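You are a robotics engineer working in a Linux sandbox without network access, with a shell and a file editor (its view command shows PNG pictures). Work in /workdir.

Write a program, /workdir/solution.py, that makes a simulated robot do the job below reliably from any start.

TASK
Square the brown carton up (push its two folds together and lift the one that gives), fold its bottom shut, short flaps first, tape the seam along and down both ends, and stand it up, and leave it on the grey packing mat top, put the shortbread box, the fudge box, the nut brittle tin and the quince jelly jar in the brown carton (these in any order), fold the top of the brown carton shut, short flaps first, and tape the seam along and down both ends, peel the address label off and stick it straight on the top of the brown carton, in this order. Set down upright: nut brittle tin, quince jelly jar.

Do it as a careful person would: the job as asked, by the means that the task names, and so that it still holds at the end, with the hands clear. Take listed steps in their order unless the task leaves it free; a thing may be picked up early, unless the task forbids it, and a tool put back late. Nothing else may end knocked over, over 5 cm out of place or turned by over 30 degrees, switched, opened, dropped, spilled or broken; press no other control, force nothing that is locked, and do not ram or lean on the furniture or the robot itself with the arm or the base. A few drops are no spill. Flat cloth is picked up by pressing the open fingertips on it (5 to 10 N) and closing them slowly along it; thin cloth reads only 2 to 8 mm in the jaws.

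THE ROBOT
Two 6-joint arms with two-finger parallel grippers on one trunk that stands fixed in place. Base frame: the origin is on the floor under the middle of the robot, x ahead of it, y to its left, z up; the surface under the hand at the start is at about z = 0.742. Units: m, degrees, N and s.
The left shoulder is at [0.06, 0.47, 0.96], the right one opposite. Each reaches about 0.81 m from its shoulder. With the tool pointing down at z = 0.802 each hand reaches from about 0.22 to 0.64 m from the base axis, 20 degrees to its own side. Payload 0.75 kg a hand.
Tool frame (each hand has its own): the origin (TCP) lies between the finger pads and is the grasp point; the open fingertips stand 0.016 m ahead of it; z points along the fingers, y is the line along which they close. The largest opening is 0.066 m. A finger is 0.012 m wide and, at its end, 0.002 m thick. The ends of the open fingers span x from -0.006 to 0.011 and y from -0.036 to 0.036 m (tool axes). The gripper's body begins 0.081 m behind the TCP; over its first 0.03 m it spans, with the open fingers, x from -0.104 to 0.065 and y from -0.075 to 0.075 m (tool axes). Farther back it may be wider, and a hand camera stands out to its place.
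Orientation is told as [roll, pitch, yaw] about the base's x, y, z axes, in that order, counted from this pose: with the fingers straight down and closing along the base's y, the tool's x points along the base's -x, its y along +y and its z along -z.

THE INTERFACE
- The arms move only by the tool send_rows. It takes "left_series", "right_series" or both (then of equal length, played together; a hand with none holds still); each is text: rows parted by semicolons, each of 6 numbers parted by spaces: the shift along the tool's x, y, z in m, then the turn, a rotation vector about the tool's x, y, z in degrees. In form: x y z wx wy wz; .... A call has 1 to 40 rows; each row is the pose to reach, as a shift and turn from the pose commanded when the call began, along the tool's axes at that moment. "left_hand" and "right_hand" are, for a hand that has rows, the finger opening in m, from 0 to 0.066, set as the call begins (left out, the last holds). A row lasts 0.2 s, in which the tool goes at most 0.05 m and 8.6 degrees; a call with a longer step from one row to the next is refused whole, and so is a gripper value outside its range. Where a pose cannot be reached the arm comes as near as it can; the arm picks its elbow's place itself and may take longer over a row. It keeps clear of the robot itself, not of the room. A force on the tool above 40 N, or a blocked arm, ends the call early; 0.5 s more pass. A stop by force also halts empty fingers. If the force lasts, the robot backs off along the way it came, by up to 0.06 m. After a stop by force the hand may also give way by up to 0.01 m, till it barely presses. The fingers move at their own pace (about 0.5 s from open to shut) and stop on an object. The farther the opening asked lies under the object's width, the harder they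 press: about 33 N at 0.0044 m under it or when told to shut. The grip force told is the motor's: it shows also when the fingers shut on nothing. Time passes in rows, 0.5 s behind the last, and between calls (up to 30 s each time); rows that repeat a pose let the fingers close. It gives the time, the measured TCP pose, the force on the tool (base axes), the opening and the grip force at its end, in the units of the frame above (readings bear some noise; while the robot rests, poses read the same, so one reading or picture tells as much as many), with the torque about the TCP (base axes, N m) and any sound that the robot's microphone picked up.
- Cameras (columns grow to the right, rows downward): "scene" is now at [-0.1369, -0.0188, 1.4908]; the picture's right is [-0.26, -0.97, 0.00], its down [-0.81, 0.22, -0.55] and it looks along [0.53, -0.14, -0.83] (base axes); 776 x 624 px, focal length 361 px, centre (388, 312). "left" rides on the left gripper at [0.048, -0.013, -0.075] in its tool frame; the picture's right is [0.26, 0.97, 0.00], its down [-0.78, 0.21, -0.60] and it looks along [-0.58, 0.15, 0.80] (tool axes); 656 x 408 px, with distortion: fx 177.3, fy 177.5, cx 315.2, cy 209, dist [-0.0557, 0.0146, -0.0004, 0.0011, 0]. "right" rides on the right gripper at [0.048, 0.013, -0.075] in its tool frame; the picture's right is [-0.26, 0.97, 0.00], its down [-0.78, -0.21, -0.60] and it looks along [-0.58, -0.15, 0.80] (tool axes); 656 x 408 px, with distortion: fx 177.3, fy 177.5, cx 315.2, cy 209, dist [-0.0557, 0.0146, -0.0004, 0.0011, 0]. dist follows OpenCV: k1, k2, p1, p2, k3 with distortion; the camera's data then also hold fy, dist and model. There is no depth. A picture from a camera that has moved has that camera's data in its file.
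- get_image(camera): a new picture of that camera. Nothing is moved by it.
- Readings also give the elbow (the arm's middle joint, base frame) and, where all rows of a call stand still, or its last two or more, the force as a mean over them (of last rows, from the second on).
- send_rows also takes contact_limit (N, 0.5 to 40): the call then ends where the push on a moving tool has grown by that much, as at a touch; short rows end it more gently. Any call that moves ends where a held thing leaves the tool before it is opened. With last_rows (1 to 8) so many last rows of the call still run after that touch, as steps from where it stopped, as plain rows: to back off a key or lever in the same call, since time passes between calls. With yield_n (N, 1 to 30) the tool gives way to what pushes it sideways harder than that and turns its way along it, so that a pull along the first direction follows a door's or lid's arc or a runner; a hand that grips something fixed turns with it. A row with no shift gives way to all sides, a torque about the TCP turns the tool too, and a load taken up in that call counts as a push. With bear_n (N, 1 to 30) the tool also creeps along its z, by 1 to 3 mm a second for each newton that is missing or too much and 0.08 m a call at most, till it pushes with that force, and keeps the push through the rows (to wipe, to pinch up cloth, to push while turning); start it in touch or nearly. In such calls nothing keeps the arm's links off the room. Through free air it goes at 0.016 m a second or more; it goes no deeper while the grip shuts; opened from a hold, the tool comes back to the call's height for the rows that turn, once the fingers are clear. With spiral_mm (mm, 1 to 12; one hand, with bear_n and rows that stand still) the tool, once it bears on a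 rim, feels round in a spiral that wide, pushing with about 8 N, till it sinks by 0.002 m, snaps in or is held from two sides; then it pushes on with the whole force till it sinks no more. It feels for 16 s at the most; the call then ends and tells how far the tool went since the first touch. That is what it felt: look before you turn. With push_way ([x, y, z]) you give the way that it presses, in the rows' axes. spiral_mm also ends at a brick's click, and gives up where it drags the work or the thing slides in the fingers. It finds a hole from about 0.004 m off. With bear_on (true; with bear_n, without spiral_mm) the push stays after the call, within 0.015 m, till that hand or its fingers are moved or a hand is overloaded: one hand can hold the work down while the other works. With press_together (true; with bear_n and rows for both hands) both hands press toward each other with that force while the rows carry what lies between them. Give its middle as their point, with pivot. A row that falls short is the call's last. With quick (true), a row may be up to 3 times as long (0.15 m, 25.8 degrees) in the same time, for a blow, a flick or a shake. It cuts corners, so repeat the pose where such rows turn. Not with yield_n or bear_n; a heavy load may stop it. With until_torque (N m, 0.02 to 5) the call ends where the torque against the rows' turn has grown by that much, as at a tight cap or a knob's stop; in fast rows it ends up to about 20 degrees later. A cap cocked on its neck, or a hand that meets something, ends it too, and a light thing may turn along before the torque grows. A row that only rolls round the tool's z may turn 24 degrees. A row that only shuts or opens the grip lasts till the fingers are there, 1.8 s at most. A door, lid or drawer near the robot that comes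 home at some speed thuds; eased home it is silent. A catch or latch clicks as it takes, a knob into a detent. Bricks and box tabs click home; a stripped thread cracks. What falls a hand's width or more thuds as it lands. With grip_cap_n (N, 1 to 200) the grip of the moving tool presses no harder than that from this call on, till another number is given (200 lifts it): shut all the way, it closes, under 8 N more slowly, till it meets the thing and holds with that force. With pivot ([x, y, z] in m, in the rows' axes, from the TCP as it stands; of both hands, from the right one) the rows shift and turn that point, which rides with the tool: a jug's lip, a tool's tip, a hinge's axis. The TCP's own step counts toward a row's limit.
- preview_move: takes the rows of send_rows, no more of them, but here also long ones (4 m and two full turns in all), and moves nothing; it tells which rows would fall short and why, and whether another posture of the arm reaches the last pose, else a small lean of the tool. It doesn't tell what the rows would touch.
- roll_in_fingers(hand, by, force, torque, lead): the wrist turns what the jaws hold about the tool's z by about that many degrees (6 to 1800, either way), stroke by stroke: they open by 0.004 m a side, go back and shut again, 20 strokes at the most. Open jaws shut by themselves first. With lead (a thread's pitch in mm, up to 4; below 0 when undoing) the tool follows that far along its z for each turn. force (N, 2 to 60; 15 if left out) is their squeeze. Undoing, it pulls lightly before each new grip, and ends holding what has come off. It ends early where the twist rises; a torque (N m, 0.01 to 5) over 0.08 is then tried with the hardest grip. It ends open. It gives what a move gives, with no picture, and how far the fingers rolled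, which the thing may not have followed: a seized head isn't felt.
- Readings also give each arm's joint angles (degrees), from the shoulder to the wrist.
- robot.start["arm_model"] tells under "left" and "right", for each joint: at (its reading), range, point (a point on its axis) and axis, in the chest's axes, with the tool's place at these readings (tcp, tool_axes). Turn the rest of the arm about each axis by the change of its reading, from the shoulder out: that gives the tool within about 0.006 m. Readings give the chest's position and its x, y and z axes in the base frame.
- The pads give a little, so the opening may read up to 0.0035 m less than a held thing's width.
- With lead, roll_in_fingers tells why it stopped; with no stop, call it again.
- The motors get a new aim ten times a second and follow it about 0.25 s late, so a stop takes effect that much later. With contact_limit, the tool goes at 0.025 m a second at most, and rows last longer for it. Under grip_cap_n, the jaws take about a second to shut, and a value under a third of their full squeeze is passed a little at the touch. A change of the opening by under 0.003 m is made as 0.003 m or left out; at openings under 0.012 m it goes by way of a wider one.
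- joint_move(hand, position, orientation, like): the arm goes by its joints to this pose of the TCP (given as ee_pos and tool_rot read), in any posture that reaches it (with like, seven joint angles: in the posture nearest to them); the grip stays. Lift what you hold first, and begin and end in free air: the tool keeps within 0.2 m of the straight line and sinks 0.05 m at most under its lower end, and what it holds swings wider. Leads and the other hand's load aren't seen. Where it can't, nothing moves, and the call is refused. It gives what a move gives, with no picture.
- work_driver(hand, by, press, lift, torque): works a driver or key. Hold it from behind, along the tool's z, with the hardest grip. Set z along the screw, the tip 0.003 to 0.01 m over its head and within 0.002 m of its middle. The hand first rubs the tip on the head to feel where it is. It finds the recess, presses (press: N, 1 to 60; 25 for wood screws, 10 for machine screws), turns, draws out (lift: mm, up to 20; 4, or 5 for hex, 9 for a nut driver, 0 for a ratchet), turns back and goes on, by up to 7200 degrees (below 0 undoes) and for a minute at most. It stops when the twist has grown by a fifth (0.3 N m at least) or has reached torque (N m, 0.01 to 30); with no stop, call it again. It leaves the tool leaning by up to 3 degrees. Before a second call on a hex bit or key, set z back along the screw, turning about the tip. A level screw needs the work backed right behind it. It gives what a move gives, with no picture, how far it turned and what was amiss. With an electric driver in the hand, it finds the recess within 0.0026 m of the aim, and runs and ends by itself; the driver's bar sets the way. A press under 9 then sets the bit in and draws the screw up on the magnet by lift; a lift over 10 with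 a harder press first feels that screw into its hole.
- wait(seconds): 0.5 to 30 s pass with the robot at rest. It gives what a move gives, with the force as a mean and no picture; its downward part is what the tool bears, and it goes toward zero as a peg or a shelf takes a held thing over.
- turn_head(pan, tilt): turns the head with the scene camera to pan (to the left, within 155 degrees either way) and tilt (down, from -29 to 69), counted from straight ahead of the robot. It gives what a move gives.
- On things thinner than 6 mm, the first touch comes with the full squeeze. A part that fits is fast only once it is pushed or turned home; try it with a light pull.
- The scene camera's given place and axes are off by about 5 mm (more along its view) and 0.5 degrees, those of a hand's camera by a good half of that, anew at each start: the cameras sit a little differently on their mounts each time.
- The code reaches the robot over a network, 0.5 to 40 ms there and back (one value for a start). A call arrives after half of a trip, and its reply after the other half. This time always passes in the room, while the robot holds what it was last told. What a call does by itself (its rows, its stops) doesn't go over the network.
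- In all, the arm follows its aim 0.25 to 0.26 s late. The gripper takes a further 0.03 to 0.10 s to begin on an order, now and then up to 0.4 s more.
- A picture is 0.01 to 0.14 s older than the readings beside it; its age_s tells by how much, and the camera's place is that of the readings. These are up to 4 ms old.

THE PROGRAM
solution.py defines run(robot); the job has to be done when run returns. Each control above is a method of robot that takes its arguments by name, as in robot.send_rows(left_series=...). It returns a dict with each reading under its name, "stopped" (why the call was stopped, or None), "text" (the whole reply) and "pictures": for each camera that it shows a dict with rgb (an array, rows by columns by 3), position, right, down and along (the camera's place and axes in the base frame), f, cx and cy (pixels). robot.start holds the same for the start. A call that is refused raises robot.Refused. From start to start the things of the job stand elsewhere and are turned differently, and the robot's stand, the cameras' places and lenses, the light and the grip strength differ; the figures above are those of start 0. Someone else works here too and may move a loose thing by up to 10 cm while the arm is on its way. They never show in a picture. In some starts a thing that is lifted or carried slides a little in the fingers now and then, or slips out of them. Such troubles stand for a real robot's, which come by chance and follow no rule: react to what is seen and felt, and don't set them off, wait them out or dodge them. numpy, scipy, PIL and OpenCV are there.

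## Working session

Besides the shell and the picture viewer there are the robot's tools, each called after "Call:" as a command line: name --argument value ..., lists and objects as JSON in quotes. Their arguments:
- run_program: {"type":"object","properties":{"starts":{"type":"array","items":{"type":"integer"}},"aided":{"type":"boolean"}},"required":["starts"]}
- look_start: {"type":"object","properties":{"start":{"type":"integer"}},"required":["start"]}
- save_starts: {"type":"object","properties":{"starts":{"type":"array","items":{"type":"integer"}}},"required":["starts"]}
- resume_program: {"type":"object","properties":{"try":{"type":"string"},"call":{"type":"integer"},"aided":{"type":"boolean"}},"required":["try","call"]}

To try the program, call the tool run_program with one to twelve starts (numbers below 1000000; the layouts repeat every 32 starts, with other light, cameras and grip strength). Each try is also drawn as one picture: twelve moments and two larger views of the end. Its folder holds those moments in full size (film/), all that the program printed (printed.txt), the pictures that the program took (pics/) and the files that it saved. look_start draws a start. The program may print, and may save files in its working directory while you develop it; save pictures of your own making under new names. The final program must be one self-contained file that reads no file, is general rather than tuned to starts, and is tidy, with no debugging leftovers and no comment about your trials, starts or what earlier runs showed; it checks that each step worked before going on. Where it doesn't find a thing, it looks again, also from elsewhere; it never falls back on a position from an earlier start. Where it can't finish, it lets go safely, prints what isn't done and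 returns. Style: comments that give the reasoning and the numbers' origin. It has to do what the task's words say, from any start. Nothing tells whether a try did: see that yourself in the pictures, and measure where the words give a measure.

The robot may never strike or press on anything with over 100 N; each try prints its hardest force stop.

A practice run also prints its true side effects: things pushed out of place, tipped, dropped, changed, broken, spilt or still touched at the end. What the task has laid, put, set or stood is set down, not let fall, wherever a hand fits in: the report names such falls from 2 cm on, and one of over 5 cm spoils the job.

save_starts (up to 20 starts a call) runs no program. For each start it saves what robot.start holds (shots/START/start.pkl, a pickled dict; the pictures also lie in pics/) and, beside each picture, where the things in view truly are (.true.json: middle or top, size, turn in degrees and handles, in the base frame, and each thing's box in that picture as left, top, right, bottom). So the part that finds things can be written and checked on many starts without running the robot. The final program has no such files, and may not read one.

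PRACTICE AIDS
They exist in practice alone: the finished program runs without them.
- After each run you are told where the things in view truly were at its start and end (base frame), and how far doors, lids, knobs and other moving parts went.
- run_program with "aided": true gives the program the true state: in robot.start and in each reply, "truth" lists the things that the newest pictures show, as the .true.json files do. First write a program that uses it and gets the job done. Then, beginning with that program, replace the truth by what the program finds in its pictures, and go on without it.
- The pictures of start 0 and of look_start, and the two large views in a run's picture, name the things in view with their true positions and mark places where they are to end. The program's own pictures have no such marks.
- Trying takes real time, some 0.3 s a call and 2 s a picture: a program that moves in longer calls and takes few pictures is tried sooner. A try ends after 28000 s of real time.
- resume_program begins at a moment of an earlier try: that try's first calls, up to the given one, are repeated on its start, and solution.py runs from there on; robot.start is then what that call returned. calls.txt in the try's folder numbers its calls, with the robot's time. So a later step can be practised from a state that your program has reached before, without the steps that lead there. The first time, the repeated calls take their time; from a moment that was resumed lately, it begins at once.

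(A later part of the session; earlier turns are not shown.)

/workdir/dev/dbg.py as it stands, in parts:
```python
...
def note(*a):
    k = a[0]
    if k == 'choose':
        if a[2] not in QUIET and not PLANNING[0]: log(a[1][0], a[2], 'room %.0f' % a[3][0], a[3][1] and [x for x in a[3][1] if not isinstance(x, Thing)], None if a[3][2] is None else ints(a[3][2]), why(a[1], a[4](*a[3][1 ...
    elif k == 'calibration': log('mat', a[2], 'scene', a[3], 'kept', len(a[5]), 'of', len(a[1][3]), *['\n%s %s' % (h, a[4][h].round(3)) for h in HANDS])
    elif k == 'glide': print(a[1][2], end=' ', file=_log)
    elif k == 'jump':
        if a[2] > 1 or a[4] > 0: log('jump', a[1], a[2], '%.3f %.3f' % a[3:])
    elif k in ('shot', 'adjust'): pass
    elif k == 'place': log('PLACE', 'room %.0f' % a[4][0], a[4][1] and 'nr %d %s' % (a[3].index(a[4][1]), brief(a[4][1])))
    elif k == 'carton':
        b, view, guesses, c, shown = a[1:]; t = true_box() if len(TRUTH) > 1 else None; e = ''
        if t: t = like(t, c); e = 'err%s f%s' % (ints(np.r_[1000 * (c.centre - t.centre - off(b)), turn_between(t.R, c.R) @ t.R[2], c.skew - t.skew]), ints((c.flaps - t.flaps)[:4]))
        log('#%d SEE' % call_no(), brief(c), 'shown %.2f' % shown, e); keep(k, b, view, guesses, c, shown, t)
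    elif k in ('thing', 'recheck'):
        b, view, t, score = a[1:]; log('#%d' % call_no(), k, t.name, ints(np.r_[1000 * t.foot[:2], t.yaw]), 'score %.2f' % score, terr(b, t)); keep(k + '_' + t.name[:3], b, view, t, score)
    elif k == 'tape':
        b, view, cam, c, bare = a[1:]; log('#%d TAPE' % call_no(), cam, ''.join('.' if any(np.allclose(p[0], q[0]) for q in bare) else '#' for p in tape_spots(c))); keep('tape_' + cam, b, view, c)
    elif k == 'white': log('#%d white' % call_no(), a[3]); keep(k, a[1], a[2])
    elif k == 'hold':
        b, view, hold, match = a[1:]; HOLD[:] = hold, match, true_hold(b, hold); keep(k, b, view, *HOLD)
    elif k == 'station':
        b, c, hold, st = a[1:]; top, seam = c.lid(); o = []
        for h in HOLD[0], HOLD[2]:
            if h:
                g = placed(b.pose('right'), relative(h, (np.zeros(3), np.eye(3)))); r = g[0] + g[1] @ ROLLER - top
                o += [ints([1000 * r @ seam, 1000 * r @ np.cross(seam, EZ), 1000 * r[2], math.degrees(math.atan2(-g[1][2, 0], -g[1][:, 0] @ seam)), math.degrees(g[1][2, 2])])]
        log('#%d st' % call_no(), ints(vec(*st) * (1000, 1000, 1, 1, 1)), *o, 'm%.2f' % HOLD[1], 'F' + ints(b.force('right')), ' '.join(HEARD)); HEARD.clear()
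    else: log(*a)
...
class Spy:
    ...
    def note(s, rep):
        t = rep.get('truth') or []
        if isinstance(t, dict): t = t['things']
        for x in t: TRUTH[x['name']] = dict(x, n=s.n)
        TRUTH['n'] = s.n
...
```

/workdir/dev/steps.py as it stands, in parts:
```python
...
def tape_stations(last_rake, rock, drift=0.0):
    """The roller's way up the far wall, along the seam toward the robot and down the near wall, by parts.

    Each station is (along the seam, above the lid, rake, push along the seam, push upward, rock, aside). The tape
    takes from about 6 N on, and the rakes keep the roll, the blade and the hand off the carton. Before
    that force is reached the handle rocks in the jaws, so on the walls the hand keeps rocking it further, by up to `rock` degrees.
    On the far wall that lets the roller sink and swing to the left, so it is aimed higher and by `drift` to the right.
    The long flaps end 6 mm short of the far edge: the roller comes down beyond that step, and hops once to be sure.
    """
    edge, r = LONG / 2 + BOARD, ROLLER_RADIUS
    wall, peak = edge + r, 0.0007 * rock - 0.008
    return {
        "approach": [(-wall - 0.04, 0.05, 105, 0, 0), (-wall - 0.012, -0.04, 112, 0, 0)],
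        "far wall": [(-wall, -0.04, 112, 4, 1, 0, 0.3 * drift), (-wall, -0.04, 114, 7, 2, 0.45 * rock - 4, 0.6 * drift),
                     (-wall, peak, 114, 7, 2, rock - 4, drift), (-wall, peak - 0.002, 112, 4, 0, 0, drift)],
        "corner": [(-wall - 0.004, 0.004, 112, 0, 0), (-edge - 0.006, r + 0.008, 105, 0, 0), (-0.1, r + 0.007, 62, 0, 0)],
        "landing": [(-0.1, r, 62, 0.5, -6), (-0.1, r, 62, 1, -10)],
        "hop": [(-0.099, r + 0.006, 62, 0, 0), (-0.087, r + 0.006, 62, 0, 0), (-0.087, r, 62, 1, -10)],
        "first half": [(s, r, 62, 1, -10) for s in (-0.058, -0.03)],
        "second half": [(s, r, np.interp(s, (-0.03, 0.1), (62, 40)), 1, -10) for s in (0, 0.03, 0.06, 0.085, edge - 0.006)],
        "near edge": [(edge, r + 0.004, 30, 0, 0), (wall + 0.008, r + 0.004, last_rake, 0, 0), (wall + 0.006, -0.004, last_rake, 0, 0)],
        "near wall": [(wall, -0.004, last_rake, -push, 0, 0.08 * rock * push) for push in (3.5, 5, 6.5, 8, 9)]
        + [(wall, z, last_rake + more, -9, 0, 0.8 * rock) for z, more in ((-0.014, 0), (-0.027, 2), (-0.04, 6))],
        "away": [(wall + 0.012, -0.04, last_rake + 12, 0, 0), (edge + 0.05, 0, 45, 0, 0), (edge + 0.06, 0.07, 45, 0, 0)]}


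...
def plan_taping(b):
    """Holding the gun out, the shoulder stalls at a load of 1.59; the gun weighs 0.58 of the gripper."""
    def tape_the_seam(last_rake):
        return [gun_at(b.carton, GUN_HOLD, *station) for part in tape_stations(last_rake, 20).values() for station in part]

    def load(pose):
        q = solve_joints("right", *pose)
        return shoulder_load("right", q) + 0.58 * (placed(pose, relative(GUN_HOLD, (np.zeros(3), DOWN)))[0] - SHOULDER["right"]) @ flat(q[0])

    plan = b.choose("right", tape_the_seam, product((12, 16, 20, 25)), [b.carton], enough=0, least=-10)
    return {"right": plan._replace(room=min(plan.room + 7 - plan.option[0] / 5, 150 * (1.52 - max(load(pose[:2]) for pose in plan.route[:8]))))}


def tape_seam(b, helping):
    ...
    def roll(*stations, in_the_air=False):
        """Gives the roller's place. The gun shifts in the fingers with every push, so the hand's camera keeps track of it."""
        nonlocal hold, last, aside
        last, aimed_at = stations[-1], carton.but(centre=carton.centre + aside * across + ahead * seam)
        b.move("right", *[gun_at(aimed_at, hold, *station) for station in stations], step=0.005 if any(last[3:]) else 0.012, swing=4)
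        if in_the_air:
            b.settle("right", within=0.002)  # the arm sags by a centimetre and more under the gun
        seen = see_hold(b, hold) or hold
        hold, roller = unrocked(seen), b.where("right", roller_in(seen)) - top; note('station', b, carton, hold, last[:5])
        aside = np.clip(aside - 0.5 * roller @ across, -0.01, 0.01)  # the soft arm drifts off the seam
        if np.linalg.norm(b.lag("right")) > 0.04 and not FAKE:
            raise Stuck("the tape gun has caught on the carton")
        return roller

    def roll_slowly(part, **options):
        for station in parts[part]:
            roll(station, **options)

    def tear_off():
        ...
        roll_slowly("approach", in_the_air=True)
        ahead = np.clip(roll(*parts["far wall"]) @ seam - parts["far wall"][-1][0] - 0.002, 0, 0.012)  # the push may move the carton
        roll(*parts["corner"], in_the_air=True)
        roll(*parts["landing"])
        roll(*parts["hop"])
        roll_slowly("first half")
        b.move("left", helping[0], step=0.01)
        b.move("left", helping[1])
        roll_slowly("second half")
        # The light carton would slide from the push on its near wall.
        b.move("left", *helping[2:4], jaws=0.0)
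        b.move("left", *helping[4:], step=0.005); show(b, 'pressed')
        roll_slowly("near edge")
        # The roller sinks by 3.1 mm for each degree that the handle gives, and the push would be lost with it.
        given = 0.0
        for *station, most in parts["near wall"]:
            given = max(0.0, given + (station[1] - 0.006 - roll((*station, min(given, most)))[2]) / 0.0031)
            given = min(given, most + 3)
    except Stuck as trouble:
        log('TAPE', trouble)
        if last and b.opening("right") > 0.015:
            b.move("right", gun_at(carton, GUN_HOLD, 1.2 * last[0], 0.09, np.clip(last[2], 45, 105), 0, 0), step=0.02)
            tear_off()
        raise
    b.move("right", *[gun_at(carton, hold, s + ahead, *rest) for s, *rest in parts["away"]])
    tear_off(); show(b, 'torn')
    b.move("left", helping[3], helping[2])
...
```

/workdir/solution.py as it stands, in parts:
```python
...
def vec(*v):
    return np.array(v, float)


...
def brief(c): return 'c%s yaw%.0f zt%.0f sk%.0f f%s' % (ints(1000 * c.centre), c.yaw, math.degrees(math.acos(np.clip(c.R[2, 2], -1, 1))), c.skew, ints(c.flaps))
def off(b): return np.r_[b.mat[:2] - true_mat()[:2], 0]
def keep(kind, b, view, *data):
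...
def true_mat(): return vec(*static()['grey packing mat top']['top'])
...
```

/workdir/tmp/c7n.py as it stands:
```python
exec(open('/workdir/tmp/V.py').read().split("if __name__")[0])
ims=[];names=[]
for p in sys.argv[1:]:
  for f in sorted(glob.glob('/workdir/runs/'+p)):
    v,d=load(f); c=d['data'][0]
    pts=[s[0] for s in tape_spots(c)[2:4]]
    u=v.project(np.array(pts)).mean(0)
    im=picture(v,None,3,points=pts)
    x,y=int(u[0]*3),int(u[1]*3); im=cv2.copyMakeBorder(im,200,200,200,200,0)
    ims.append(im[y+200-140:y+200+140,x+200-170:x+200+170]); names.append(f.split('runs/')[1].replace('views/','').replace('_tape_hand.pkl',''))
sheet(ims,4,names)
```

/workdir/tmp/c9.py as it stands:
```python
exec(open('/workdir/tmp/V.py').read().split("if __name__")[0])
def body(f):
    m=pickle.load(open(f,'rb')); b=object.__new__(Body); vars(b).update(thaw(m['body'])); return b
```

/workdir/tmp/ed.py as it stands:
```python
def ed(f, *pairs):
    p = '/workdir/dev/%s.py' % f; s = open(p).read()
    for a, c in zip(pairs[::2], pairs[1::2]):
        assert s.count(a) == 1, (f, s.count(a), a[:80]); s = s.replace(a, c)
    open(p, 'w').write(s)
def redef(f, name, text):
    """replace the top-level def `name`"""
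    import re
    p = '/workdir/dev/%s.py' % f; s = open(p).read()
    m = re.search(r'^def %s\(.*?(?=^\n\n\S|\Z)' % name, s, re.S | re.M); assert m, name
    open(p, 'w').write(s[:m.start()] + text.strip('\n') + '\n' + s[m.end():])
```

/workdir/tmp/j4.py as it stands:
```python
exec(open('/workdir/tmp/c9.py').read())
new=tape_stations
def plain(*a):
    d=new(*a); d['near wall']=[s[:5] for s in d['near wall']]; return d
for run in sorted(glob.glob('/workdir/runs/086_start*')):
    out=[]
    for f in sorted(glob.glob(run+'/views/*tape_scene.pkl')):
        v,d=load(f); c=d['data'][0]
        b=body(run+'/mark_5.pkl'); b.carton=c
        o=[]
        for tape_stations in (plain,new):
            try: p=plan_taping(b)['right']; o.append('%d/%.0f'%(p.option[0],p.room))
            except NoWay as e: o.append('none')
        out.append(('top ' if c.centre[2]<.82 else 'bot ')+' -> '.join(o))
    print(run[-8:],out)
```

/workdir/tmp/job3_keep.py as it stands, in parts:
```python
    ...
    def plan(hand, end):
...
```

```bash
cd /workdir && cat dev/dbgrun.py mk; cd tmp; cat > p.py <<'E'
from ed import *
ed('steps','''[b.carton], enough=0, least=-10)''','''[b.carton], enough=4, least=-10)''')
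E
python3 p.py; cd ..; ./mk 6; grep -n "sub 5\|#2[0-9][0-9] st\|#2[0-9][0-9] .*gun" runs/086_start102/log.txt | head -8 | cut -c1-140
```

```text
_best_place = best_place
def best_place(b, options, *planners, **k):
    def quiet(planner):
        def f(trial):
            PLANNING[0] += 1
            try: return planner(trial)
            finally: PLANNING[0] -= 1
        return f
    t = time.time(); r = _best_place(b, options, *[quiet(p) for p in planners], **k)
    if time.time() - t > 10: log('slow planning %.0f' % (time.time() - t))
    return r
if FAKE:
    def calibrate(b): b.mat = vec(*true_mat()[:2], 0); park(b, *HANDS)
    def see_carton(b, *others):
        if not b.gun_home:
            i = static()['brown carton inside']; b.carton = lying(*(vec(*i['top']) + rz(i['yaw']) @ vec(0.075, 0.045, 0))[:2], i['yaw'], 2); log(brief(b.carton))
        return b.carton
    def see_things(b, *names):
        for k in names:
            if k not in b.things: b.things[k] = true_thing(k)
    def recheck(b, hand, thing, share=1): return thing
    def still_there(b): return True
    def whiteness(b, points): return 1.0 * b.label_laid * (points[0][2] > 0.83)
    def look(b, *a, **k): return None
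    def bare_spots(b): peer_at(b, *tape_spots(b.carton)[0]); peer_at(b, *tape_spots(b.carton)[2]); peer_at(b, *tape_spots(b.carton)[9]); return []
    def see_hold(b, hold): return hold
STAGE = [0]; GOES = 4; LIMIT = 3300
_recover = recover
def recover(b):
    if time.time() - T0 > LIMIT: log('OUT OF TIME'); raise Stuck('out of time')
    _recover(b)
_finish = finish
def finish(b):
    _finish(b)
    if not FAKE: mark(b, STAGE[0], '--- sub')
def mark(b, k, tag='=== MARK'):
    b.wait(0.5); log(tag, k, STAGES[k][0] if k < len(STAGES) and tag[0] == '=' else '', 'call', call_no(), 't %.0f' % b.now['time_s'], 'real %.0f' % (time.time() - T0))
    pickle.dump(dict(t=b.now['time_s'], p=b.now['left_ee_pos'] + b.now['right_ee_pos'], n=call_no(), k=k, last=freeze(LAST[0]), body=freeze({n: v for n, v in vars(b).items() if n not in ('robot', 'now')})), open('mark_%d.pkl' % k if tag[0] == '=' else 'mark_%d_%d.pkl' % (k, call_no()), 'wb'))
def run(robot):
    b = Body(Spy(robot)); first = 0
    if b.now['time_s'] > 0.5 or os.environ.get('MARK'):
        def cost(f):
            m = pickle.load(open(f, 'rb'))
            return abs(m['t'] - b.now['time_s']) / 3 + 200 * np.abs(vec(*m['p']) - vec(*b.now['left_ee_pos'], *b.now['right_ee_pos'])).max() if 'body' in m else 1e9
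        f = os.environ.get('MARK') or min(sorted(glob.glob('/workdir/runs/*_start%d/mark_*.pkl' % start_no()))[::-1], key=cost); m = pickle.load(open(f, 'rb'))
        vars(b).update(thaw(m['body'])); OFFSET[0] = m['n']; LAST[0] = thaw(m['last']); first = m['k']; log('resumed', f, cost(f))
        if FAKE:
            for h in HANDS: robot.cmd[h] = b.arm[h].command; robot.q[h] = b.arm[h].q
            b.wait(1)
    for k in range(first, min(UNTIL, len(STAGES))):
        STAGE[0] = k
        try:
            if time.time() - T0 > LIMIT or not work_at(b, *STAGES[k]): log('GAVE UP'); return
        except Exception: log('CRASH', traceback.format_exc()); raise
        mark(b, k + 1)
#!/bin/bash
# ./mk [last stage] [extra dev files]: dev build
cd /workdir/dev; u=${1:-99}; shift; (cat base.py carton.py see.py find.py thing.py dbg.py steps.py pack.py main.py; echo "UNTIL = $u"; cat dbgrun.py; for x in "$@"; do cat $x.py; done) > ../solution.py; python3 -m py_compile ../solution.py
77:--- sub 5  call 168 t 258 real 476
85:--- sub 5  call 184 t 288 real 530
93:--- sub 5  call 201 t 316 real 583
101:--- sub 5  call 220 t 354 real 650
107:#228 recheck tape gun [534 -482 18] score 0.23 err[-2 -1 -0]
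108:#230 recheck tape gun [535 -483 17] score 0.12 err[-0 -3 -1]
111:#245 st [-166 50 105 0 0] [-165 -4 51 106 1] [-163 -5 50 106 1] m0.34 F[1 1 -8] 
112:#248 st [-138 -40 112 0 0] [-137 -1 -40 113 1] [-136 -3 -42 113 1] m0.34 F[-5 -2 -2] 
```

Call:
resume_program --try "086_start102" --call 220 --aided true

```text
start 102: the program ran to its end; ended at 645 s after 207 calls; force stops 0; side effects: none; picture: runs/087_start102/film.png
truly, at the start (base frame, m): brown carton middle [0.454, -0.164, 0.743], turned -90.0 degrees; grey packing mat top top [0.46, -0.16, 0.741], turned -90.0 degrees; shortbread box middle [0.341, 0.221, 0.76], turned -4.0 degrees; brown carton inside top [0.409, -0.163, 0.82], turned -90.0 degrees; fudge box middle [0.34, 0.136, 0.758], turned -78.0 degrees; nut brittle tin middle [0.426, 0.112, 0.771], turned -116.0 degrees; quince jelly jar middle [0.438, 0.198, 0.769], turned -2.0 degrees; address label middle [0.565, 0.181, 0.815], turned -120.0 degrees; brown carton front bottom flap middle [0.365, -0.163, 0.743], turned to 0.0 degrees (shut 90.0, open 0.0); brown carton left bottom flap middle [0.369, -0.128, 0.75], turned to 0.0 degrees (shut 90.0, open 0.0); brown carton back bottom flap middle [0.365, -0.313, 0.752], turned to 0.0 degrees (shut 90.0, open 0.0); brown carton left wall middle [0.454, -0.128, 0.75], turned to 2.0 degrees (shut 90.0, open 0.0); brown carton back wall middle [0.454, -0.313, 0.752], turned to 178.0 degrees (shut 90.0, open 0.0); brown carton left top flap middle [0.539, -0.128, 0.75], turned to 0.0 degrees (shut 90.0, open 0.0); brown carton front top flap middle [0.543, -0.164, 0.743], turned to 0.0 degrees (shut 90.0, open 0.0); brown carton back top flap middle [0.543, -0.313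, 0.752], turned to 0.0 degrees (shut 90.0, open 0.0)
truly, at the end (base frame, m): brown carton middle [0.416, -0.169, 0.868], turned -34.0 degrees; grey packing mat top top [0.46, -0.16, 0.741], turned -90.0 degrees; shortbread box middle [0.341, 0.221, 0.76], turned -4.0 degrees; brown carton inside top [0.459, -0.106, 0.913], turned -34.0 degrees; fudge box middle [0.34, 0.136, 0.758], turned -78.0 degrees; nut brittle tin middle [0.426, 0.112, 0.771], turned -116.0 degrees; quince jelly jar middle [0.438, 0.198, 0.769], turned -2.0 degrees; address label middle [0.565, 0.181, 0.815], turned -120.0 degrees; brown carton front bottom flap middle [0.437, -0.138, 0.918], turned to 90.5 degrees (shut 90.0, open 0.0); yellow dot key middle [0.321, -0.755, 0.749], turned 0.0 degrees; blue dot key middle [0.38, -0.755, 0.749], turned 0.0 degrees; red tape gun middle [0.557, -0.489, 0.769], turned 17.0 degrees; pink dot key middle [0.425, -0.755, 0.749], turned 0.0 degrees; brown carton front top flap middle [0.416, -0.169, 0.779], turned to 0.8 degrees (shut 90.0, open 0.0); red dot key middle [0.487, -0.755, 0.749], turned 0.0 degrees
truly, parts that move: brown carton front bottom flap turns from 90 (shut) to 0 (open) degrees: 0 at the start, -4.3 to 90.6 on the way, 90.5 at the end; brown carton left bottom flap turns from 90 (shut) to 0 (open) degrees: 0 at the start, 0 to 172 on the way, 100.2 at the end; brown carton back bottom flap turns from 90 (shut) to 0 (open) degrees: 0 at the start, -10.2 to 90.6 on the way, 90.5 at the end; brown carton left wall turns from 90 (shut) to 0 (open) degrees: 2 at the start, 2 to 135 on the way, 87.4 at the end; brown carton back wall turns from 90 (shut) to 0 (open) degrees: 178 at the start, 45 to 178 on the way, 92.6 at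 the end; brown carton left top flap turns from 90 (shut) to 0 (open) degrees: 0 at the start, 0 to 0 on the way, 0 at the end; brown carton front top flap turns from 90 (shut) to 0 (open) degrees: 0 at the start, -0.6 to 4.9 on the way, 0.8 at the end; brown carton back top flap turns from 90 (shut) to 0 (open) degrees: 0 at the start, -1.7 to 2.1 on the way, 0.2 at the end
Could not shut and tape the bottom: the strip of tape has a gap.
```

```bash
cd /workdir; ./lg 102 'resumed' 50 150; python3 tmp/c7n.py '087*/views/*tape_*'
```

```text
== runs/087_start102
resumed /workdir/runs/086_start102/mark_5_220.pkl .46
PLACE room 4 nr 0 c[461 -107 867] yaw-34 zt0 sk88 f[54 101 51 101 0 0 0 0]
l hold_both_flaps room 15 [35, 50, 180, (120, 55)] [53 27 73 23 33 150] 
#225 holding c[462 -105 868] yaw-34 zt0 sk87 f[91 100 90 100 -1 0 2 0] | l e[-1 2 2] F[1 -1 13] w66
#226 SEE c[460 -106 867] yaw-34 zt0 sk88 f[89 90 93 91 0 0 0 0] shown .28 err[2 -1 -1 0 0] f[-1 -10 3 -10]
r tape_the_seam room 21 [12] [9 31 77 -53 -54 68] 
#229 recheck tape gun [534 -482 18] score .23 err[-2 -1 -0]
#234 recheck tape gun [534 -482 18] score .13 err[-2 -1 -0]
#236 grip c[462 -105 868] yaw-34 zt0 sk87 f[91 100 90 100 -1 0 2 0] | l e[-1 3 2] F[0 -0 14] w66 r e[-1 0 0] F[0 -1 7] w22
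swung [-91 24] 19.4
#251 st [-166 50 105 0 0] [-167 -3 50 105 1] [-166 -3 48 106 2] m.34 F[11 3 -6] 
#254 st [-138 -40 112 0 0] [-139 -1 -39 112 1] [-136 -2 -39 113 1] m.33 F[-8 -1 -1] 
#256 st [-126 4 112 4 0] [-126 9 -10 106 -4] [-125 10 -12 106 -4] m.36 F[-6 -1 -2] rip, rip
#259 st [-100 20 62 0 0] [-93 3 16 64 -1] [-95 3 14 64 -1] m.37 F[8 3 -7] 
#261 st [-100 13 62 1 -10] [-92 -6 14 62 1] [-95 -3 14 60 0] m.37 F[5 3 4] rip
#263 st [-87 13 62 1 -10] [-80 -2 14 61 1] [-81 -0 14 61 -0] m.37 F[2 2 10] rip
#265 st [-58 13 62 1 -10] [-63 -4 15 59 1] [-64 -2 13 59 0] m.35 F[6 3 1] rip
#267 st [-30 13 62 1 -10] [-33 -4 15 60 1] [-34 -4 13 59 1] m.36 F[4 2 2] rip
#271 st [0 13 57 1 -10] [-6 -3 15 54 1] [-8 -1 13 53 0] m.36 F[5 2 2] rip, rip
#273 st [30 13 52 1 -10] [21 -2 14 46 1] [19 -1 14 45 1] m.38 F[1 -0 5] rip
#275 st [60 13 47 1 -10] [45 -3 14 39 1] [42 -0 14 38 0] m.38 F[-2 -5 2] rip, rip
#277 st [85 13 43 1 -10] [75 -1 14 36 1] [73 2 13 35 0] m.37 F[-1 -5 1] rip
#279 st [108 13 40 1 -10] [98 -2 14 34 1] [96 0 14 33 -0] m.37 F[-1 -4 0] rip
#281 pressed c[461 -106 868] yaw-34 zt0 sk87 f[91 100 91 100 -1 0 1 0] | l e[3 4 1] F[2 -1 19] w0 r e[3 -3 -1] F[-0 -5 1] w24
#283 st [114 17 30 0 0] [119 4 13 32 1] [118 7 13 31 -0] m.35 F[-2 -4 -3] 
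#285 st [135 17 12 0 0] [140 4 8 16 1] [139 7 8 15 1] m.35 F[0 -5 -1] 
#287 st [133 -4 12 0 0] [138 1 -11 15 1] [138 3 -13 15 1] m.35 F[1 2 -1] 
#289 st [127 -4 12 -3 0] [130 2 -24 19 2] [129 3 -25 18 2] m.35 F[-1 8 -9] 
#291 st [127 -4 12 -5 0] [130 4 -37 22 3] [129 5 -38 22 4] m.34 F[-1 4 -9] 
#293 st [127 -4 12 -6 0] [130 -5 -41 24 4] [129 -6 -43 23 4] m.32 F[-2 3 -9] snap, rip
#295 st [127 -4 12 -8 0] [129 -10 -40 24 4] [129 -9 -43 24 4] m.30 F[-4 -3 -3] 
#297 st [127 -4 12 -9 0] [129 -7 -41 24 4] [129 -9 -44 24 4] m.29 F[-5 -3 -3] 
#299 st [127 -14 12 -9 0] [129 -6 -48 24 4] [129 -7 -52 24 4] m.30 F[-4 2 -2] 
#301 st [127 -27 14 -9 0] [129 -10 -59 25 4] [128 -10 -60 24 4] m.30 F[-5 5 -1] 
#303 st [127 -40 18 -9 0] [130 -4 -70 28 4] [128 -8 -73 28 4] m.32 F[-3 10 -8] 
#305 torn c[462 -107 868] yaw-34 zt0 sk87 f[90 100 91 100 -1 0 1 0] | l e[4 5 1] F[-1 1 19] w0 r e[-4 3 2] F[2 7 -4] w27
#311 gun down c[462 -107 868] yaw-34 zt0 sk87 f[90 100 91 100 -1 0 1 0] | l e[1 1 8] F[3 -2 -2] w0 r e[1 -1 2] F[-1 -1 11] w22
#316 TAPE scene ....###########
r look_at_the_tape room 21 [0, 45, .19, 0, 30, -135] [23 45 44 5 61 -144] 
#320 TAPE hand ##..###########
r look_at_the_tape room 35 [0, 45, .19, 0, 10, 90] [64 28 69 -2 73 100] 
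#324 TAPE hand ##..###########
STUCK 104 shut and tape the bottom the strip of tape has a gap
heard snap
#326 SEE c[460 -107 867] yaw-34 zt0 sk88 f[90 90 90 90 0 0 0 0] shown .25 err[2 -2 -1 0 0] f[-0 -10 -0 -10]
#327 thing nut brittle tin [421 112 0] score 1.24 err[-0 -0 0]
#327 thing quince jelly jar [434 198 0] score 1.30 err[0 -0 0]
#327 thing fudge box [336 135 102] score 1.16 err[1 -1 0]
#327 thing shortbread box [337 221 -4] score 1.01 err[0 -0 -0]
#327 thing label feeder [584 168 330] score 1.14 err[1 -0 0]
```

View /workdir/tmp/m.png

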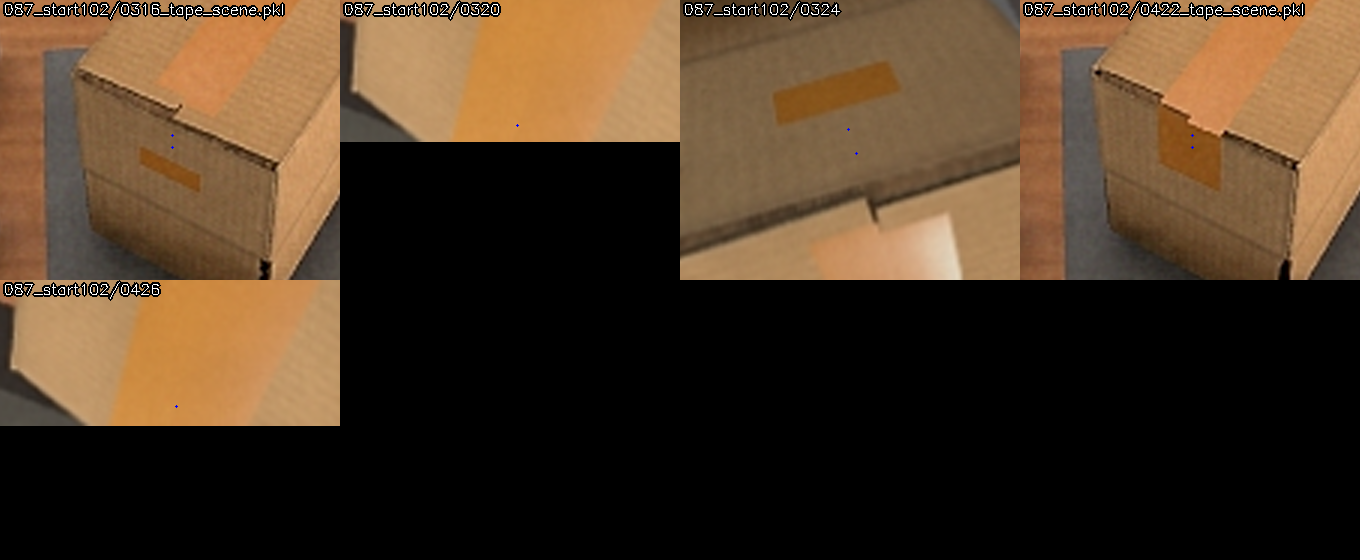

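```bash
cd /workdir && ./lg 102 '#37[0-9] st' 22 150; sed -n '/^def take_gun/,/^def tape_stations/p' dev/steps.py | head -60; grep -n "GUN_HOLD =" dev/*.py; for s in 96 100 101 105 106 116 127; do grep -h -A6 pressed runs/086_start$s/log.txt | grep "st \[127 -4 [0-9]* -9" | cut -c1-90 | tr '\n' '|'; echo $s; done
```

```text
== runs/087_start102
#371 st [-58 13 62 1 -10] [-65 -4 15 59 1] [-64 -1 12 59 0] m.36 F[6 1 2] rip
#373 st [-30 13 62 1 -10] [-39 -3 15 58 1] [-41 -0 13 58 0] m.36 F[6 2 1] rip
#377 st [0 13 57 1 -10] [-8 -3 14 53 1] [-10 0 13 52 -0] m.39 F[3 2 2] rip, rip
#379 st [30 13 52 1 -10] [19 -1 14 46 1] [16 1 13 45 0] m.42 F[1 0 6] rip
#381 st [60 13 47 1 -10] [47 -4 14 40 1] [45 -1 13 40 -0] m.42 F[1 -1 3] rip, rip
#383 st [85 13 43 1 -10] [73 -2 13 36 1] [70 1 13 34 1] m.40 F[-1 -5 3] rip
#385 st [108 13 40 1 -10] [96 -1 14 33 1] [93 2 14 32 -0] m.39 F[-1 -4 2] rip
#387 pressed c[461 -107 868] yaw-34 zt0 sk87 f[91 100 91 100 1 0 0 0] | l e[2 4 2] F[-6 4 19] w0 r e[5 -3 -4] F[-0 -4 2] w24
#389 st [114 17 30 0 0] [115 9 16 31 -0] [114 8 13 30 -0] m.36 F[-1 -5 -2] 
#391 st [135 17 12 0 0] [139 0 7 15 1] [138 0 3 15 1] m.36 F[-1 -5 -2] 
#393 st [133 -4 12 0 0] [137 1 -12 15 2] [136 -0 -13 14 2] m.37 F[0 1 -0] 
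#395 st [127 -4 12 -3 0] [128 4 -24 18 1] [129 2 -30 19 2] m.33 F[-1 8 -9] rip
#397 st [127 -4 12 -5 0] [129 0 -40 22 3] [128 -4 -44 22 4] m.29 F[-1 8 -9] 
#399 st [127 -4 12 -6 0] [129 -4 -45 24 4] [128 -9 -48 23 4] m.28 F[-3 3 -10] rip
#401 st [127 -4 12 -8 0] [128 -3 -46 24 5] [128 -16 -49 24 5] m.25 F[-3 -2 -3] 
#403 st [127 -4 12 -9 0] [127 -4 -47 25 3] [128 -18 -51 25 4] m.23 F[-4 -1 -2] 
#405 st [127 -14 12 -9 0] [129 -22 -54 24 3] [129 -20 -57 24 3] m.21 F[-5 0 -1] 
#407 st [127 -27 14 -9 0] [126 -3 -79 32 2] [128 -16 -85 32 3] m.25 F[-0 1 -1] 
#409 st [127 -40 18 -9 0] [127 -15 -83 30 4] [128 -20 -87 30 4] m.25 F[-2 10 -10] 
#411 torn c[462 -108 868] yaw-34 zt0 sk87 f[91 100 91 100 1 0 0 0] | l e[3 4 1] F[-1 1 20] w0 r e[-2 1 1] F[0 7 -5] w28
#417 gun down c[462 -108 868] yaw-34 zt0 sk87 f[91 100 91 100 1 0 0 0] | l e[-0 0 5] F[7 -5 0] w0 r e[-1 -2 1] F[-1 -0 7] w22
#422 TAPE scene ..#############
def take_gun(b):
    """An overturned gun is gripped the other way round, so that it turns over as it swings."""
    roll = 0 if isinstance(whereabouts(b, "tape gun"), OverturnedGun) else 180
    gun = grip_handle(b, roll)
    b.holding = Gun(gun.name, *gun.foot[:2], gun.yaw)
    del b.things["tape gun"]
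    b.move("right", *gun_swing(gun, roll), step=0.02)
    b.shift("right", 0.08 * EZ)
    for q in gun_postures(b)[:-1]:
        b.by_joints("right", q)
    for squeeze in (24, 18, 13):  # a strong grip has to be eased to let it swing
        seen = see_hold(b, GUN_HOLD); log('swung', seen and ints([1000 * seen[0][0], math.degrees(math.asin(-seen[1][0, 2]))]), b.now.get('right_finger_force'))
        if seen and seen[1][0, 2] < -sin(14):
            break
        b.grip("right", 0.0, grip_cap_n=squeeze)
        b.wait(1)
        b.grip("right", 0.0, grip_cap_n=200)
    b.by_joints("right", gun_postures(b)[-1])


def lay_gun(b):
    """Back to where it lay, unless it is as good as down already."""
    gun = b.holding
    if b.pose("right")[0][2] > gun.top[2]:
        for q in gun_postures(b)[2::-1]:
            b.by_joints("right", q)
        route = gun_swing(gun)[-2::-1]
        b.jump("right", *raised(route[0], 0.06), like=solve_joints("right", *route[-1]))
        b.move("right", *route, step=0.015); show(b, 'gun down')
    let_go_of_gun(b, gun)
    park(b, "right")


def tape_stations(last_rake, rock, drift=0.0):
dev/steps.py:668:GUN_HOLD = (GUN_GRIP, aim(0, -17, 180))  # the tool in the gun's frame
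#280 st [127 -4 12 -9 -1] [126 -6 -14 16 3] [125 -6 -14 16 2] m0.34 F[-4 10 -7] rip|#627 st [127 -4 20 -9 -1] [127 -5 -29 29 3] [124 -6 -27 28 3] m0.36 F[-6 3 -9] rip|96
#292 st [127 -4 12 -9 -1] [123 -4 -25 19 3] [124 -3 -25 19 3] m0.32 F[-4 7 -7] rip|#685 st [127 -4 20 -9 -1] [126 -4 -30 30 3] [125 -1 -28 30 2] m0.34 F[-3 5 -8] rip|100
#307 st [127 -4 12 -9 -1] [124 -5 -16 16 3] [123 -3 -12 16 3] m0.33 F[-6 6 -8] |#660 st [127 -4 20 -9 -1] [126 -6 -25 28 3] [126 -5 -22 28 3] m0.34 F[-4 8 -9] rip|101
#294 st [127 -4 12 -9 -1] [127 -2 -14 17 3] [126 -1 -14 17 2] m0.36 F[-7 3 -7] |#699 st [127 -4 20 -9 -1] [126 2 -32 31 3] [127 3 -33 31 3] m0.38 F[-4 2 -10] rip|105
#302 st [127 -4 12 -9 -1] [128 -5 -23 19 2] [128 -6 -25 19 2] m0.37 F[-5 5 -8] rip|#656 st [127 -4 20 -9 -1] [125 1 -36 31 1] [124 1 -37 31 2] m0.37 F[-3 7 -10] rip|106
#286 st [127 -4 12 -9 -1] [128 -2 -33 22 3] [127 -1 -35 22 3] m0.37 F[-4 7 -9] rip|#659 st [127 -4 20 -9 -1] [127 -1 -39 32 2] [125 2 -39 32 2] m0.36 F[-4 2 -9] rip|116
#311 st [127 -4 12 -9 -1] [128 -2 -46 25 2] [128 -1 -48 25 2] m0.34 F[-3 9 -8] rip|#715 st [127 -4 16 -9 -1] [126 6 -42 30 1] [126 4 -44 30 2] m0.34 F[-2 6 -9] rip|127
```

```bash
cd /workdir/tmp && cat > p.py <<'E'
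from ed import *
ed('steps',
'''    wall, peak = edge + r, 0.0007 * rock - 0.008
    return {''',
'''    wall, peak = edge + r, 0.0007 * rock - 0.008

    def near(out, z, push=0.0):
        """As nearly end on as can be, while the hand goes no lower than at the last station."""
        return wall + out, z, max(3, last_rake - (z + 0.04) / 0.0032), -push, 0, 0.08 * max(0, rock - 10) * push

    return {''',
'''        "near edge": [(edge, r + 0.004, 30, 0, 0), (wall + 0.008, r + 0.004, last_rake, 0, 0), (wall + 0.006, -0.004, last_rake, 0, 0)],
        "near wall": [(wall, -0.004, last_rake, -push, 0, 0.08 * rock * push) for push in (3.5, 5, 6.5, 8, 9)]
        + [(wall, z, last_rake + more, -9, 0, 0.8 * rock) for z, more in ((-0.014, 0), (-0.027, 2), (-0.04, 6))],
        "away": [(wall + 0.012, -0.04, last_rake + 12, 0, 0),''',
'''        "near edge": [(edge, r + 0.004, 30, 0, 0), near(0.008, r + 0.004), near(0.006, -0.004)],
        "near wall": [near(0, z, push) for z, push in ((-0.004, 4), (-0.004, 6.5), (-0.004, 9), (-0.014, 9), (-0.027, 9), (-0.04, 9))],
        "away": [(wall + 0.012, -0.04, last_rake + 6, 0, 0),''',
'''product((12, 16, 20, 25)), [b.carton], enough=4''', '''product((3, 8, 14, 18, 22, 26, 31)), [b.carton], enough=4''',
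'''plan.room + 7 - plan.option[0] / 5''', '''plan.room + 8 - plan.option[0] / 5''',
'''    def roll_slowly(part, **options):
        for station in parts[part]:
            roll(station, **options)
''',
'''    def roll_slowly(part, **options):
        return [roll(station, **options) for station in parts[part]][-1]
''',
'''        roll_slowly("second half")
''',
'''        # The strip snaps if over 50 mm of it hang free round the corner, so what the roller has stayed behind is made up.
        s, *rest = parts["second half"][-1]
        roll((s + np.clip(s + ahead - 0.003 - roll_slowly("second half") @ seam, 0, 0.014), *rest))
''',
'''        roll_slowly("near edge")
        # The roller sinks by 3.1 mm for each degree that the handle gives, and the push would be lost with it.
        given = 0.0
        for *station, most in parts["near wall"]:
            given = max(0.0, given + (station[1] - 0.006 - roll((*station, min(given, most)))[2]) / 0.0031)
            given = min(given, most + 3)
''',
'''        # The roller sinks by 3.1 mm for each degree that the handle gives, and the push would be lost with it.
        more = (-0.006 - roll_slowly("near edge")[2]) / 0.0031
        for *station, planned in parts["near wall"]:
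            more = np.clip(more, -planned, rock + 2 - planned)
            more += (station[1] - 0.005 - roll((*station, planned + more))[2]) / 0.0031
''',
'''note('station', b, carton, hold, last[:5])''', '''note('station', b, carton, hold, (*last, 0)[:6])''',
'''last[3:]) else 0.012''', '''last[3:5]) else 0.012''')
ed('dbg', '''(1000, 1000, 1, 1, 1))''', '''(1000, 1000, 1, 1, 1, 1))''')
E
python3 p.py; sed -i 's/for tape_stations in (plain,new):/for tape_stations in (new,):/' j4.py; python3 j4.py; tail -6 v/log.txt | cut -c1-150; cd ..; timeout 100 ./fk 6 10 2>&1 | tail -8 | cut -c1-200
```

```text
start100 ['bot 3/5', 'top 26/11']
start101 ['bot 3/-0', 'top 26/11']
start102 ['bot 3/4', 'bot 3/5', 'bot 3/4', 'top 26/11', 'top 26/11']
start105 ['bot 3/8', 'top 26/11']
start106 ['bot 3/12', 'top 26/11']
start107 ['bot 3/4', 'top 26/11', 'top 26/11']
start112 []
start116 ['bot 3/7', 'top 26/11']
start126 ['bot 3/12']
start127 ['bot 3/6', 'top 26/6']
_start96 ['bot 3/5', 'top 26/11']
_start99 []
r tape_the_seam room 8 [26] [6 30 94 -45 -64 54] 
r tape_the_seam room 19 [3] [5 29 81 -55 -58 69] 
r tape_the_seam room 19 [3] [9 31 77 -54 -55 69] 
r tape_the_seam room 14 [26] [4 35 86 -47 -62 57] 
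r tape_the_seam room 19 [3] [8 32 75 -56 -56 71] 
r tape_the_seam room 8 [26] [6 32 91 -46 -64 55] 
6: fake 6 ok: calls 211 time 338  | mv 0 carry 3 drag 1 low: lift_the_fold:-8  
10: fake 10 ok: calls 214 time 341  | mv 1 carry 3 drag 1 low: lift_the_fold:-28  slow planning 16 
```

```bash
cd /workdir/tmp && cat > p.py <<'E'
from ed import *
ed('steps','''product((3, 8, 14, 18, 22, 26, 31)), [b.carton], enough=4''', '''product((3, 8, 14, 19, 24, 28, 32)), [b.carton], enough=2''')
ed('dbg','''def off(b): return np.r_[b.mat[:2] - true_mat()[:2], 0]''','''def off(b): return np.r_[b.mat[:2] - vec(*TRUTH['grey packing mat top']['top'])[:2], 0] if 'grey packing mat top' in TRUTH else np.zeros(3)''')
ed('dbgrun','GOES = 4; LIMIT = 3300','GOES = 5; LIMIT = 3000')
E
python3 p.py; python3 j4.py | head -3; cd ..; ./mk; grep -n "true_mat()\|static()\|/workdir" solution.py | cut -c1-130
```

```text
start100 ['bot 3/5', 'top 24/6']
start101 ['bot 3/-0', 'top 24/6']
start102 ['bot 3/4', 'bot 3/5', 'bot 3/4', 'top 24/6', 'top 24/6']
1506:def static():
1507:    if not _static: _static.update({t['name']: t for f in sorted(glob.glob('/workdir/shots/%d/pics/*.true.json' % (start_no()
1509:def true_mat(): return vec(*static()['grey packing mat top']['top'])
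3136:    def calibrate(b): b.mat = vec(*true_mat()[:2], 0); park(b, *HANDS)
3139:            i = static()['brown carton inside']; b.carton = lying(*(vec(*i['top']) + rz(i['yaw']) @ vec(0.075, 0.045, 0))[:2]
3168:        f = os.environ.get('MARK') or min(sorted(glob.glob('/workdir/runs/*_start%d/mark_*.pkl' % start_no()))[::-1], key=cos
```

Call:
run_program --starts '[143,152,140,141,145,149,150,153,154,156,129,131]'

```text
start 143: the program ran to its end; ended at 1342 s after 839 calls; force stops 0; side effects: none; picture: runs/088_start143/film.png
truly, at the start (base frame, m): brown carton middle [0.433, -0.204, 0.743], turned -57.0 degrees; grey packing mat top top [0.46, -0.26, 0.741], turned -90.0 degrees; shortbread box middle [0.363, 0.082, 0.76], turned -4.0 degrees; brown carton inside top [0.396, -0.228, 0.82], turned -57.0 degrees; fudge box middle [0.309, -0.008, 0.758], turned 87.0 degrees; nut brittle tin middle [0.419, 0.001, 0.771], turned -136.0 degrees; quince jelly jar middle [0.478, 0.104, 0.769], turned -84.0 degrees; address label middle [0.562, 0.033, 0.815], turned -94.0 degrees; brown carton back bottom flap middle [0.44, -0.378, 0.752], turned to 0.0 degrees (shut 90.0, open 0.0); brown carton back wall middle [0.515, -0.329, 0.752], turned to 178.0 degrees (shut 90.0, open 0.0); brown carton front bottom flap middle [0.359, -0.252, 0.743], turned to 0.0 degrees (shut 90.0, open 0.0); brown carton left bottom flap middle [0.343, -0.22, 0.75], turned to 0.0 degrees (shut 90.0, open 0.0); red tape gun middle [0.465, -0.586, 0.769], turned 3.0 degrees; brown carton back top flap middle [0.589, -0.281, 0.752], turned to 0.0 degrees (shut 90.0, open 0.0); brown carton left wall middle [0.414, -0.174, 0.75], turned to 2.0 degrees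 (shut 90.0, open 0.0); brown carton front top flap middle [0.508, -0.155, 0.743], turned to 0.0 degrees (shut 90.0, open 0.0)
truly, at the end (base frame, m): brown carton middle [0.445, -0.235, 0.794], turned 165.0 degrees; grey packing mat top top [0.46, -0.26, 0.741], turned -90.0 degrees; address label middle [0.468, -0.131, 0.847], turned -106.0 degrees; red tape gun middle [0.464, -0.587, 0.769], turned 3.0 degrees; brown carton front top flap middle [0.455, -0.198, 0.844], turned to 90.1 degrees (shut 90.0, open 0.0); brown carton right top flap middle [0.393, -0.14, 0.841], turned to 90.0 degrees (shut 90.0, open 0.0)
truly, parts that move: brown carton back bottom flap turns from 90 (shut) to 0 (open) degrees: 0 at the start, -10.6 to 90.9 on the way, 90 at the end; brown carton back wall turns from 90 (shut) to 0 (open) degrees: 178 at the start, 50.8 to 178 on the way, 91.1 at the end; brown carton front bottom flap turns from 90 (shut) to 0 (open) degrees: 0 at the start, -8.2 to 90.9 on the way, 90 at the end; brown carton left bottom flap turns from 90 (shut) to 0 (open) degrees: 0 at the start, 0 to 172 on the way, 89.7 at the end; brown carton back top flap turns from 90 (shut) to 0 (open) degrees: 0 at the start, -107.3 to 90.3 on the way, 90.3 at the end; brown carton left wall turns from 90 (shut) to 0 (open) degrees: 2 at the start, 2 to 126.5 on the way, 88.9 at the end; brown carton front top flap turns from 90 (shut) to 0 (open) degrees: 0 at the start, -98.4 to 90.3 on the way, 90.1 at the end; brown carton left top flap turns from 90 (shut) to 0 (open) degrees: 0 at the start, -103.4 to 131.3 on the way, 90 at the end

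start 152: the program ran to its end; ended at 1272 s after 799 calls; force stops 0; side effects: none; picture: runs/088_start152/film.png
truly, at the start (base frame, m): grey packing mat top top [0.46, -0.26, 0.741], turned -90.0 degrees; shortbread box middle [0.314, 0.116, 0.76], turned -103.0 degrees; brown carton inside top [0.401, -0.266, 0.82], turned -111.0 degrees; fudge box middle [0.34, -0.027, 0.759], turned -153.0 degrees; nut brittle tin middle [0.476, 0.032, 0.771], turned -5.0 degrees; quince jelly jar middle [0.395, 0.095, 0.769], turned -101.0 degrees; address label middle [0.591, 0.042, 0.815], turned -116.0 degrees; brown carton back bottom flap middle [0.306, -0.391, 0.752], turned to 0.0 degrees (shut 90.0, open 0.0); brown carton front bottom flap middle [0.359, -0.25, 0.743], turned to 0.0 degrees (shut 90.0, open 0.0); brown carton left bottom flap middle [0.375, -0.219, 0.75], turned to 0.0 degrees (shut 90.0, open 0.0); brown carton back wall middle [0.389, -0.422, 0.752], turned to 178.0 degrees (shut 90.0, open 0.0); brown carton left wall middle [0.455, -0.249, 0.75], turned to 2.0 degrees (shut 90.0, open 0.0); brown carton back top flap middle [0.472, -0.453, 0.752], turned to 0.0 degrees (shut 90.0, open 0.0); brown carton left top flap middle [0.534, -0.279, 0.75], turned to 0.0 degrees (shut 90.0, open 0.0); brown carton front top flap middle [0.525, -0.313, 0.743], turned to 0.0 degrees (shut 90.0, open 0.0); label feeder middle [0.614, 0.03, 0.777], turned -116.0 degrees
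truly, at the end (base frame, m): brown carton middle [0.415, -0.264, 0.794], turned 143.0 degrees; grey packing mat top top [0.46, -0.26, 0.741], turned -90.0 degrees; address label middle [0.474, -0.173, 0.846], turned -127.0 degrees; brown carton front top flap middle [0.438, -0.233, 0.844], turned to 90.2 degrees (shut 90.0, open 0.0); red tape gun middle [0.503, -0.602, 0.769], turned -9.0 degrees; brown carton right top flap middle [0.402, -0.157, 0.841], turned to 90.0 degrees (shut 90.0, open 0.0); brown carton back top flap middle [0.484, -0.17, 0.844], turned to 90.3 degrees (shut 90.0, open 0.0)
truly, parts that move: brown carton back bottom flap turns from 90 (shut) to 0 (open) degrees: 0 at the start, -11.9 to 91 on the way, 90.1 at the end; brown carton front bottom flap turns from 90 (shut) to 0 (open) degrees: 0 at the start, -2.8 to 91.1 on the way, 90 at the end; brown carton left bottom flap turns from 90 (shut) to 0 (open) degrees: 0 at the start, 0 to 171.8 on the way, 89.7 at the end; brown carton back wall turns from 90 (shut) to 0 (open) degrees: 178 at the start, 45 to 178 on the way, 90.7 at the end; brown carton left wall turns from 90 (shut) to 0 (open) degrees: 2 at the start, 2 to 135 on the way, 89.3 at the end; brown carton back top flap turns from 90 (shut) to 0 (open) degrees: 0 at the start, -104.1 to 90.3 on the way, 90.3 at the end; brown carton left top flap turns from 90 (shut) to 0 (open) degrees: 0 at the start, -105.9 to 131.2 on the way, 90 at the end; brown carton front top flap turns from 90 (shut) to 0 (open) degrees: 0 at the start, -98.9 to 90.3 on the way, 90.2 at the end
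Could not pack the goods: the shortbread box does not go down into its place.

start 140: the program ran to its end; ended at 1200 s after 759 calls; force stops 0; side effects: none; picture: runs/088_start140/film.png
truly, at the start (base frame, m): grey packing mat top top [0.46, -0.16, 0.741], turned -90.0 degrees; shortbread box middle [0.377, 0.189, 0.76], turned -3.0 degrees; brown carton inside top [0.452, -0.112, 0.82], turned -91.0 degrees; fudge box middle [0.352, 0.114, 0.758], turned 3.0 degrees; nut brittle tin middle [0.452, 0.104, 0.771], turned -30.0 degrees; quince jelly jar middle [0.54, 0.185, 0.769], turned -13.0 degrees; address label middle [0.643, 0.137, 0.815], turned -90.0 degrees; brown carton left bottom flap middle [0.412, -0.077, 0.75], turned to 0.0 degrees (shut 90.0, open 0.0); brown carton front bottom flap middle [0.408, -0.112, 0.743], turned to 0.0 degrees (shut 90.0, open 0.0); brown carton back bottom flap middle [0.406, -0.262, 0.752], turned to 0.0 degrees (shut 90.0, open 0.0); brown carton left wall middle [0.497, -0.077, 0.75], turned to 2.0 degrees (shut 90.0, open 0.0); label feeder middle [0.669, 0.138, 0.777], turned -90.0 degrees; brown carton back wall middle [0.495, -0.262, 0.752], turned to 178.0 degrees (shut 90.0, open 0.0); brown carton left top flap middle [0.582, -0.078, 0.75], turned to 0.0 degrees (shut 90.0, open 0.0)
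truly, at the end (base frame, m): brown carton middle [0.403, -0.198, 0.794], turned 143.0 degrees; address label middle [0.462, -0.108, 0.846], turned -127.0 degrees; red tape gun middle [0.516, -0.499, 0.769], turned 12.0 degrees; yellow dot key middle [0.321, -0.755, 0.749], turned 0.0 degrees; brown carton front top flap middle [0.426, -0.168, 0.844], turned to 90.2 degrees (shut 90.0, open 0.0); blue dot key middle [0.38, -0.755, 0.749], turned 0.0 degrees; pink dot key middle [0.425, -0.755, 0.749], turned 0.0 degrees; brown carton left top flap middle [0.505, -0.181, 0.841], turned to 90.0 degrees (shut 90.0, open 0.0)
truly, parts that move: brown carton left bottom flap turns from 90 (shut) to 0 (open) degrees: 0 at the start, 0 to 172 on the way, 89.7 at the end; brown carton front bottom flap turns from 90 (shut) to 0 (open) degrees: 0 at the start, -3.5 to 90.7 on the way, 90 at the end; brown carton back bottom flap turns from 90 (shut) to 0 (open) degrees: 0 at the start, -12 to 90.7 on the way, 90 at the end; brown carton left wall turns from 90 (shut) to 0 (open) degrees: 2 at the start, 2 to 135 on the way, 88.1 at the end; brown carton back wall turns from 90 (shut) to 0 (open) degrees: 178 at the start, 45 to 178 on the way, 91.9 at the end; brown carton left top flap turns from 90 (shut) to 0 (open) degrees: 0 at the start, -104.7 to 131.7 on the way, 90 at the end; brown carton front top flap turns from 90 (shut) to 0 (open) degrees: 0 at the start, -94.6 to 90.3 on the way, 90.2 at the end; brown carton back top flap turns from 90 (shut) to 0 (open) degrees: 0 at the start, -107.8 to 90.3 on the way, 90.3 at the end

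start 141: the program ran to its end; ended at 1203 s after 762 calls; force stops 0; side effects: none; picture: runs/088_start141/film.png
truly, at the start (base frame, m): brown carton middle [0.397, -0.229, 0.743], turned -102.0 degrees; grey packing mat top top [0.41, -0.21, 0.741], turned -90.0 degrees; shortbread box middle [0.353, 0.153, 0.76], turned 164.0 degrees; brown carton inside top [0.353, -0.219, 0.82], turned -102.0 degrees; fudge box middle [0.33, 0.039, 0.758], turned -1.0 degrees; nut brittle tin middle [0.604, -0.072, 0.771], turned 38.0 degrees; quince jelly jar middle [0.472, 0.066, 0.769], turned -98.0 degrees; address label middle [0.584, 0.116, 0.815], turned -82.0 degrees; brown carton left wall middle [0.404, -0.194, 0.75], turned to 2.0 degrees (shut 90.0, open 0.0); brown carton left top flap middle [0.487, -0.212, 0.75], turned to 0.0 degrees (shut 90.0, open 0.0); brown carton front top flap middle [0.484, -0.247, 0.743], turned to 0.0 degrees (shut 90.0, open 0.0); brown carton back wall middle [0.366, -0.375, 0.752], turned to 178.0 degrees (shut 90.0, open 0.0); brown carton left bottom flap middle [0.321, -0.177, 0.75], turned to 0.0 degrees (shut 90.0, open 0.0); brown carton front bottom flap middle [0.31, -0.21, 0.743], turned to 0.0 degrees (shut 90.0, open 0.0); brown carton back top flap middle [0.452, -0.394, 0.752], turned to 0.0 degrees (shut 90.0, open 0.0); brown carton back bottom flap middle [0.279, -0.357, 0.752], turned to 0.0 degrees (shut 90.0, open 0.0)
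truly, at the end (base frame, m): brown carton middle [0.381, -0.205, 0.794], turned 155.0 degrees; grey packing mat top top [0.41, -0.21, 0.741], turned -90.0 degrees; address label middle [0.425, -0.102, 0.847], turned -114.0 degrees; red tape gun middle [0.481, -0.537, 0.769], turned 5.0 degrees; brown carton front top flap middle [0.397, -0.171, 0.844], turned to 90.2 degrees (shut 90.0, open 0.0); yellow dot key middle [0.271, -0.805, 0.749], turned 0.0 degrees; blue dot key middle [0.33, -0.805, 0.749], turned 0.0 degrees; brown carton left top flap middle [0.478, -0.167, 0.841], turned to 90.0 degrees (shut 90.0, open 0.0); pink dot key middle [0.375, -0.805, 0.749], turned 0.0 degrees
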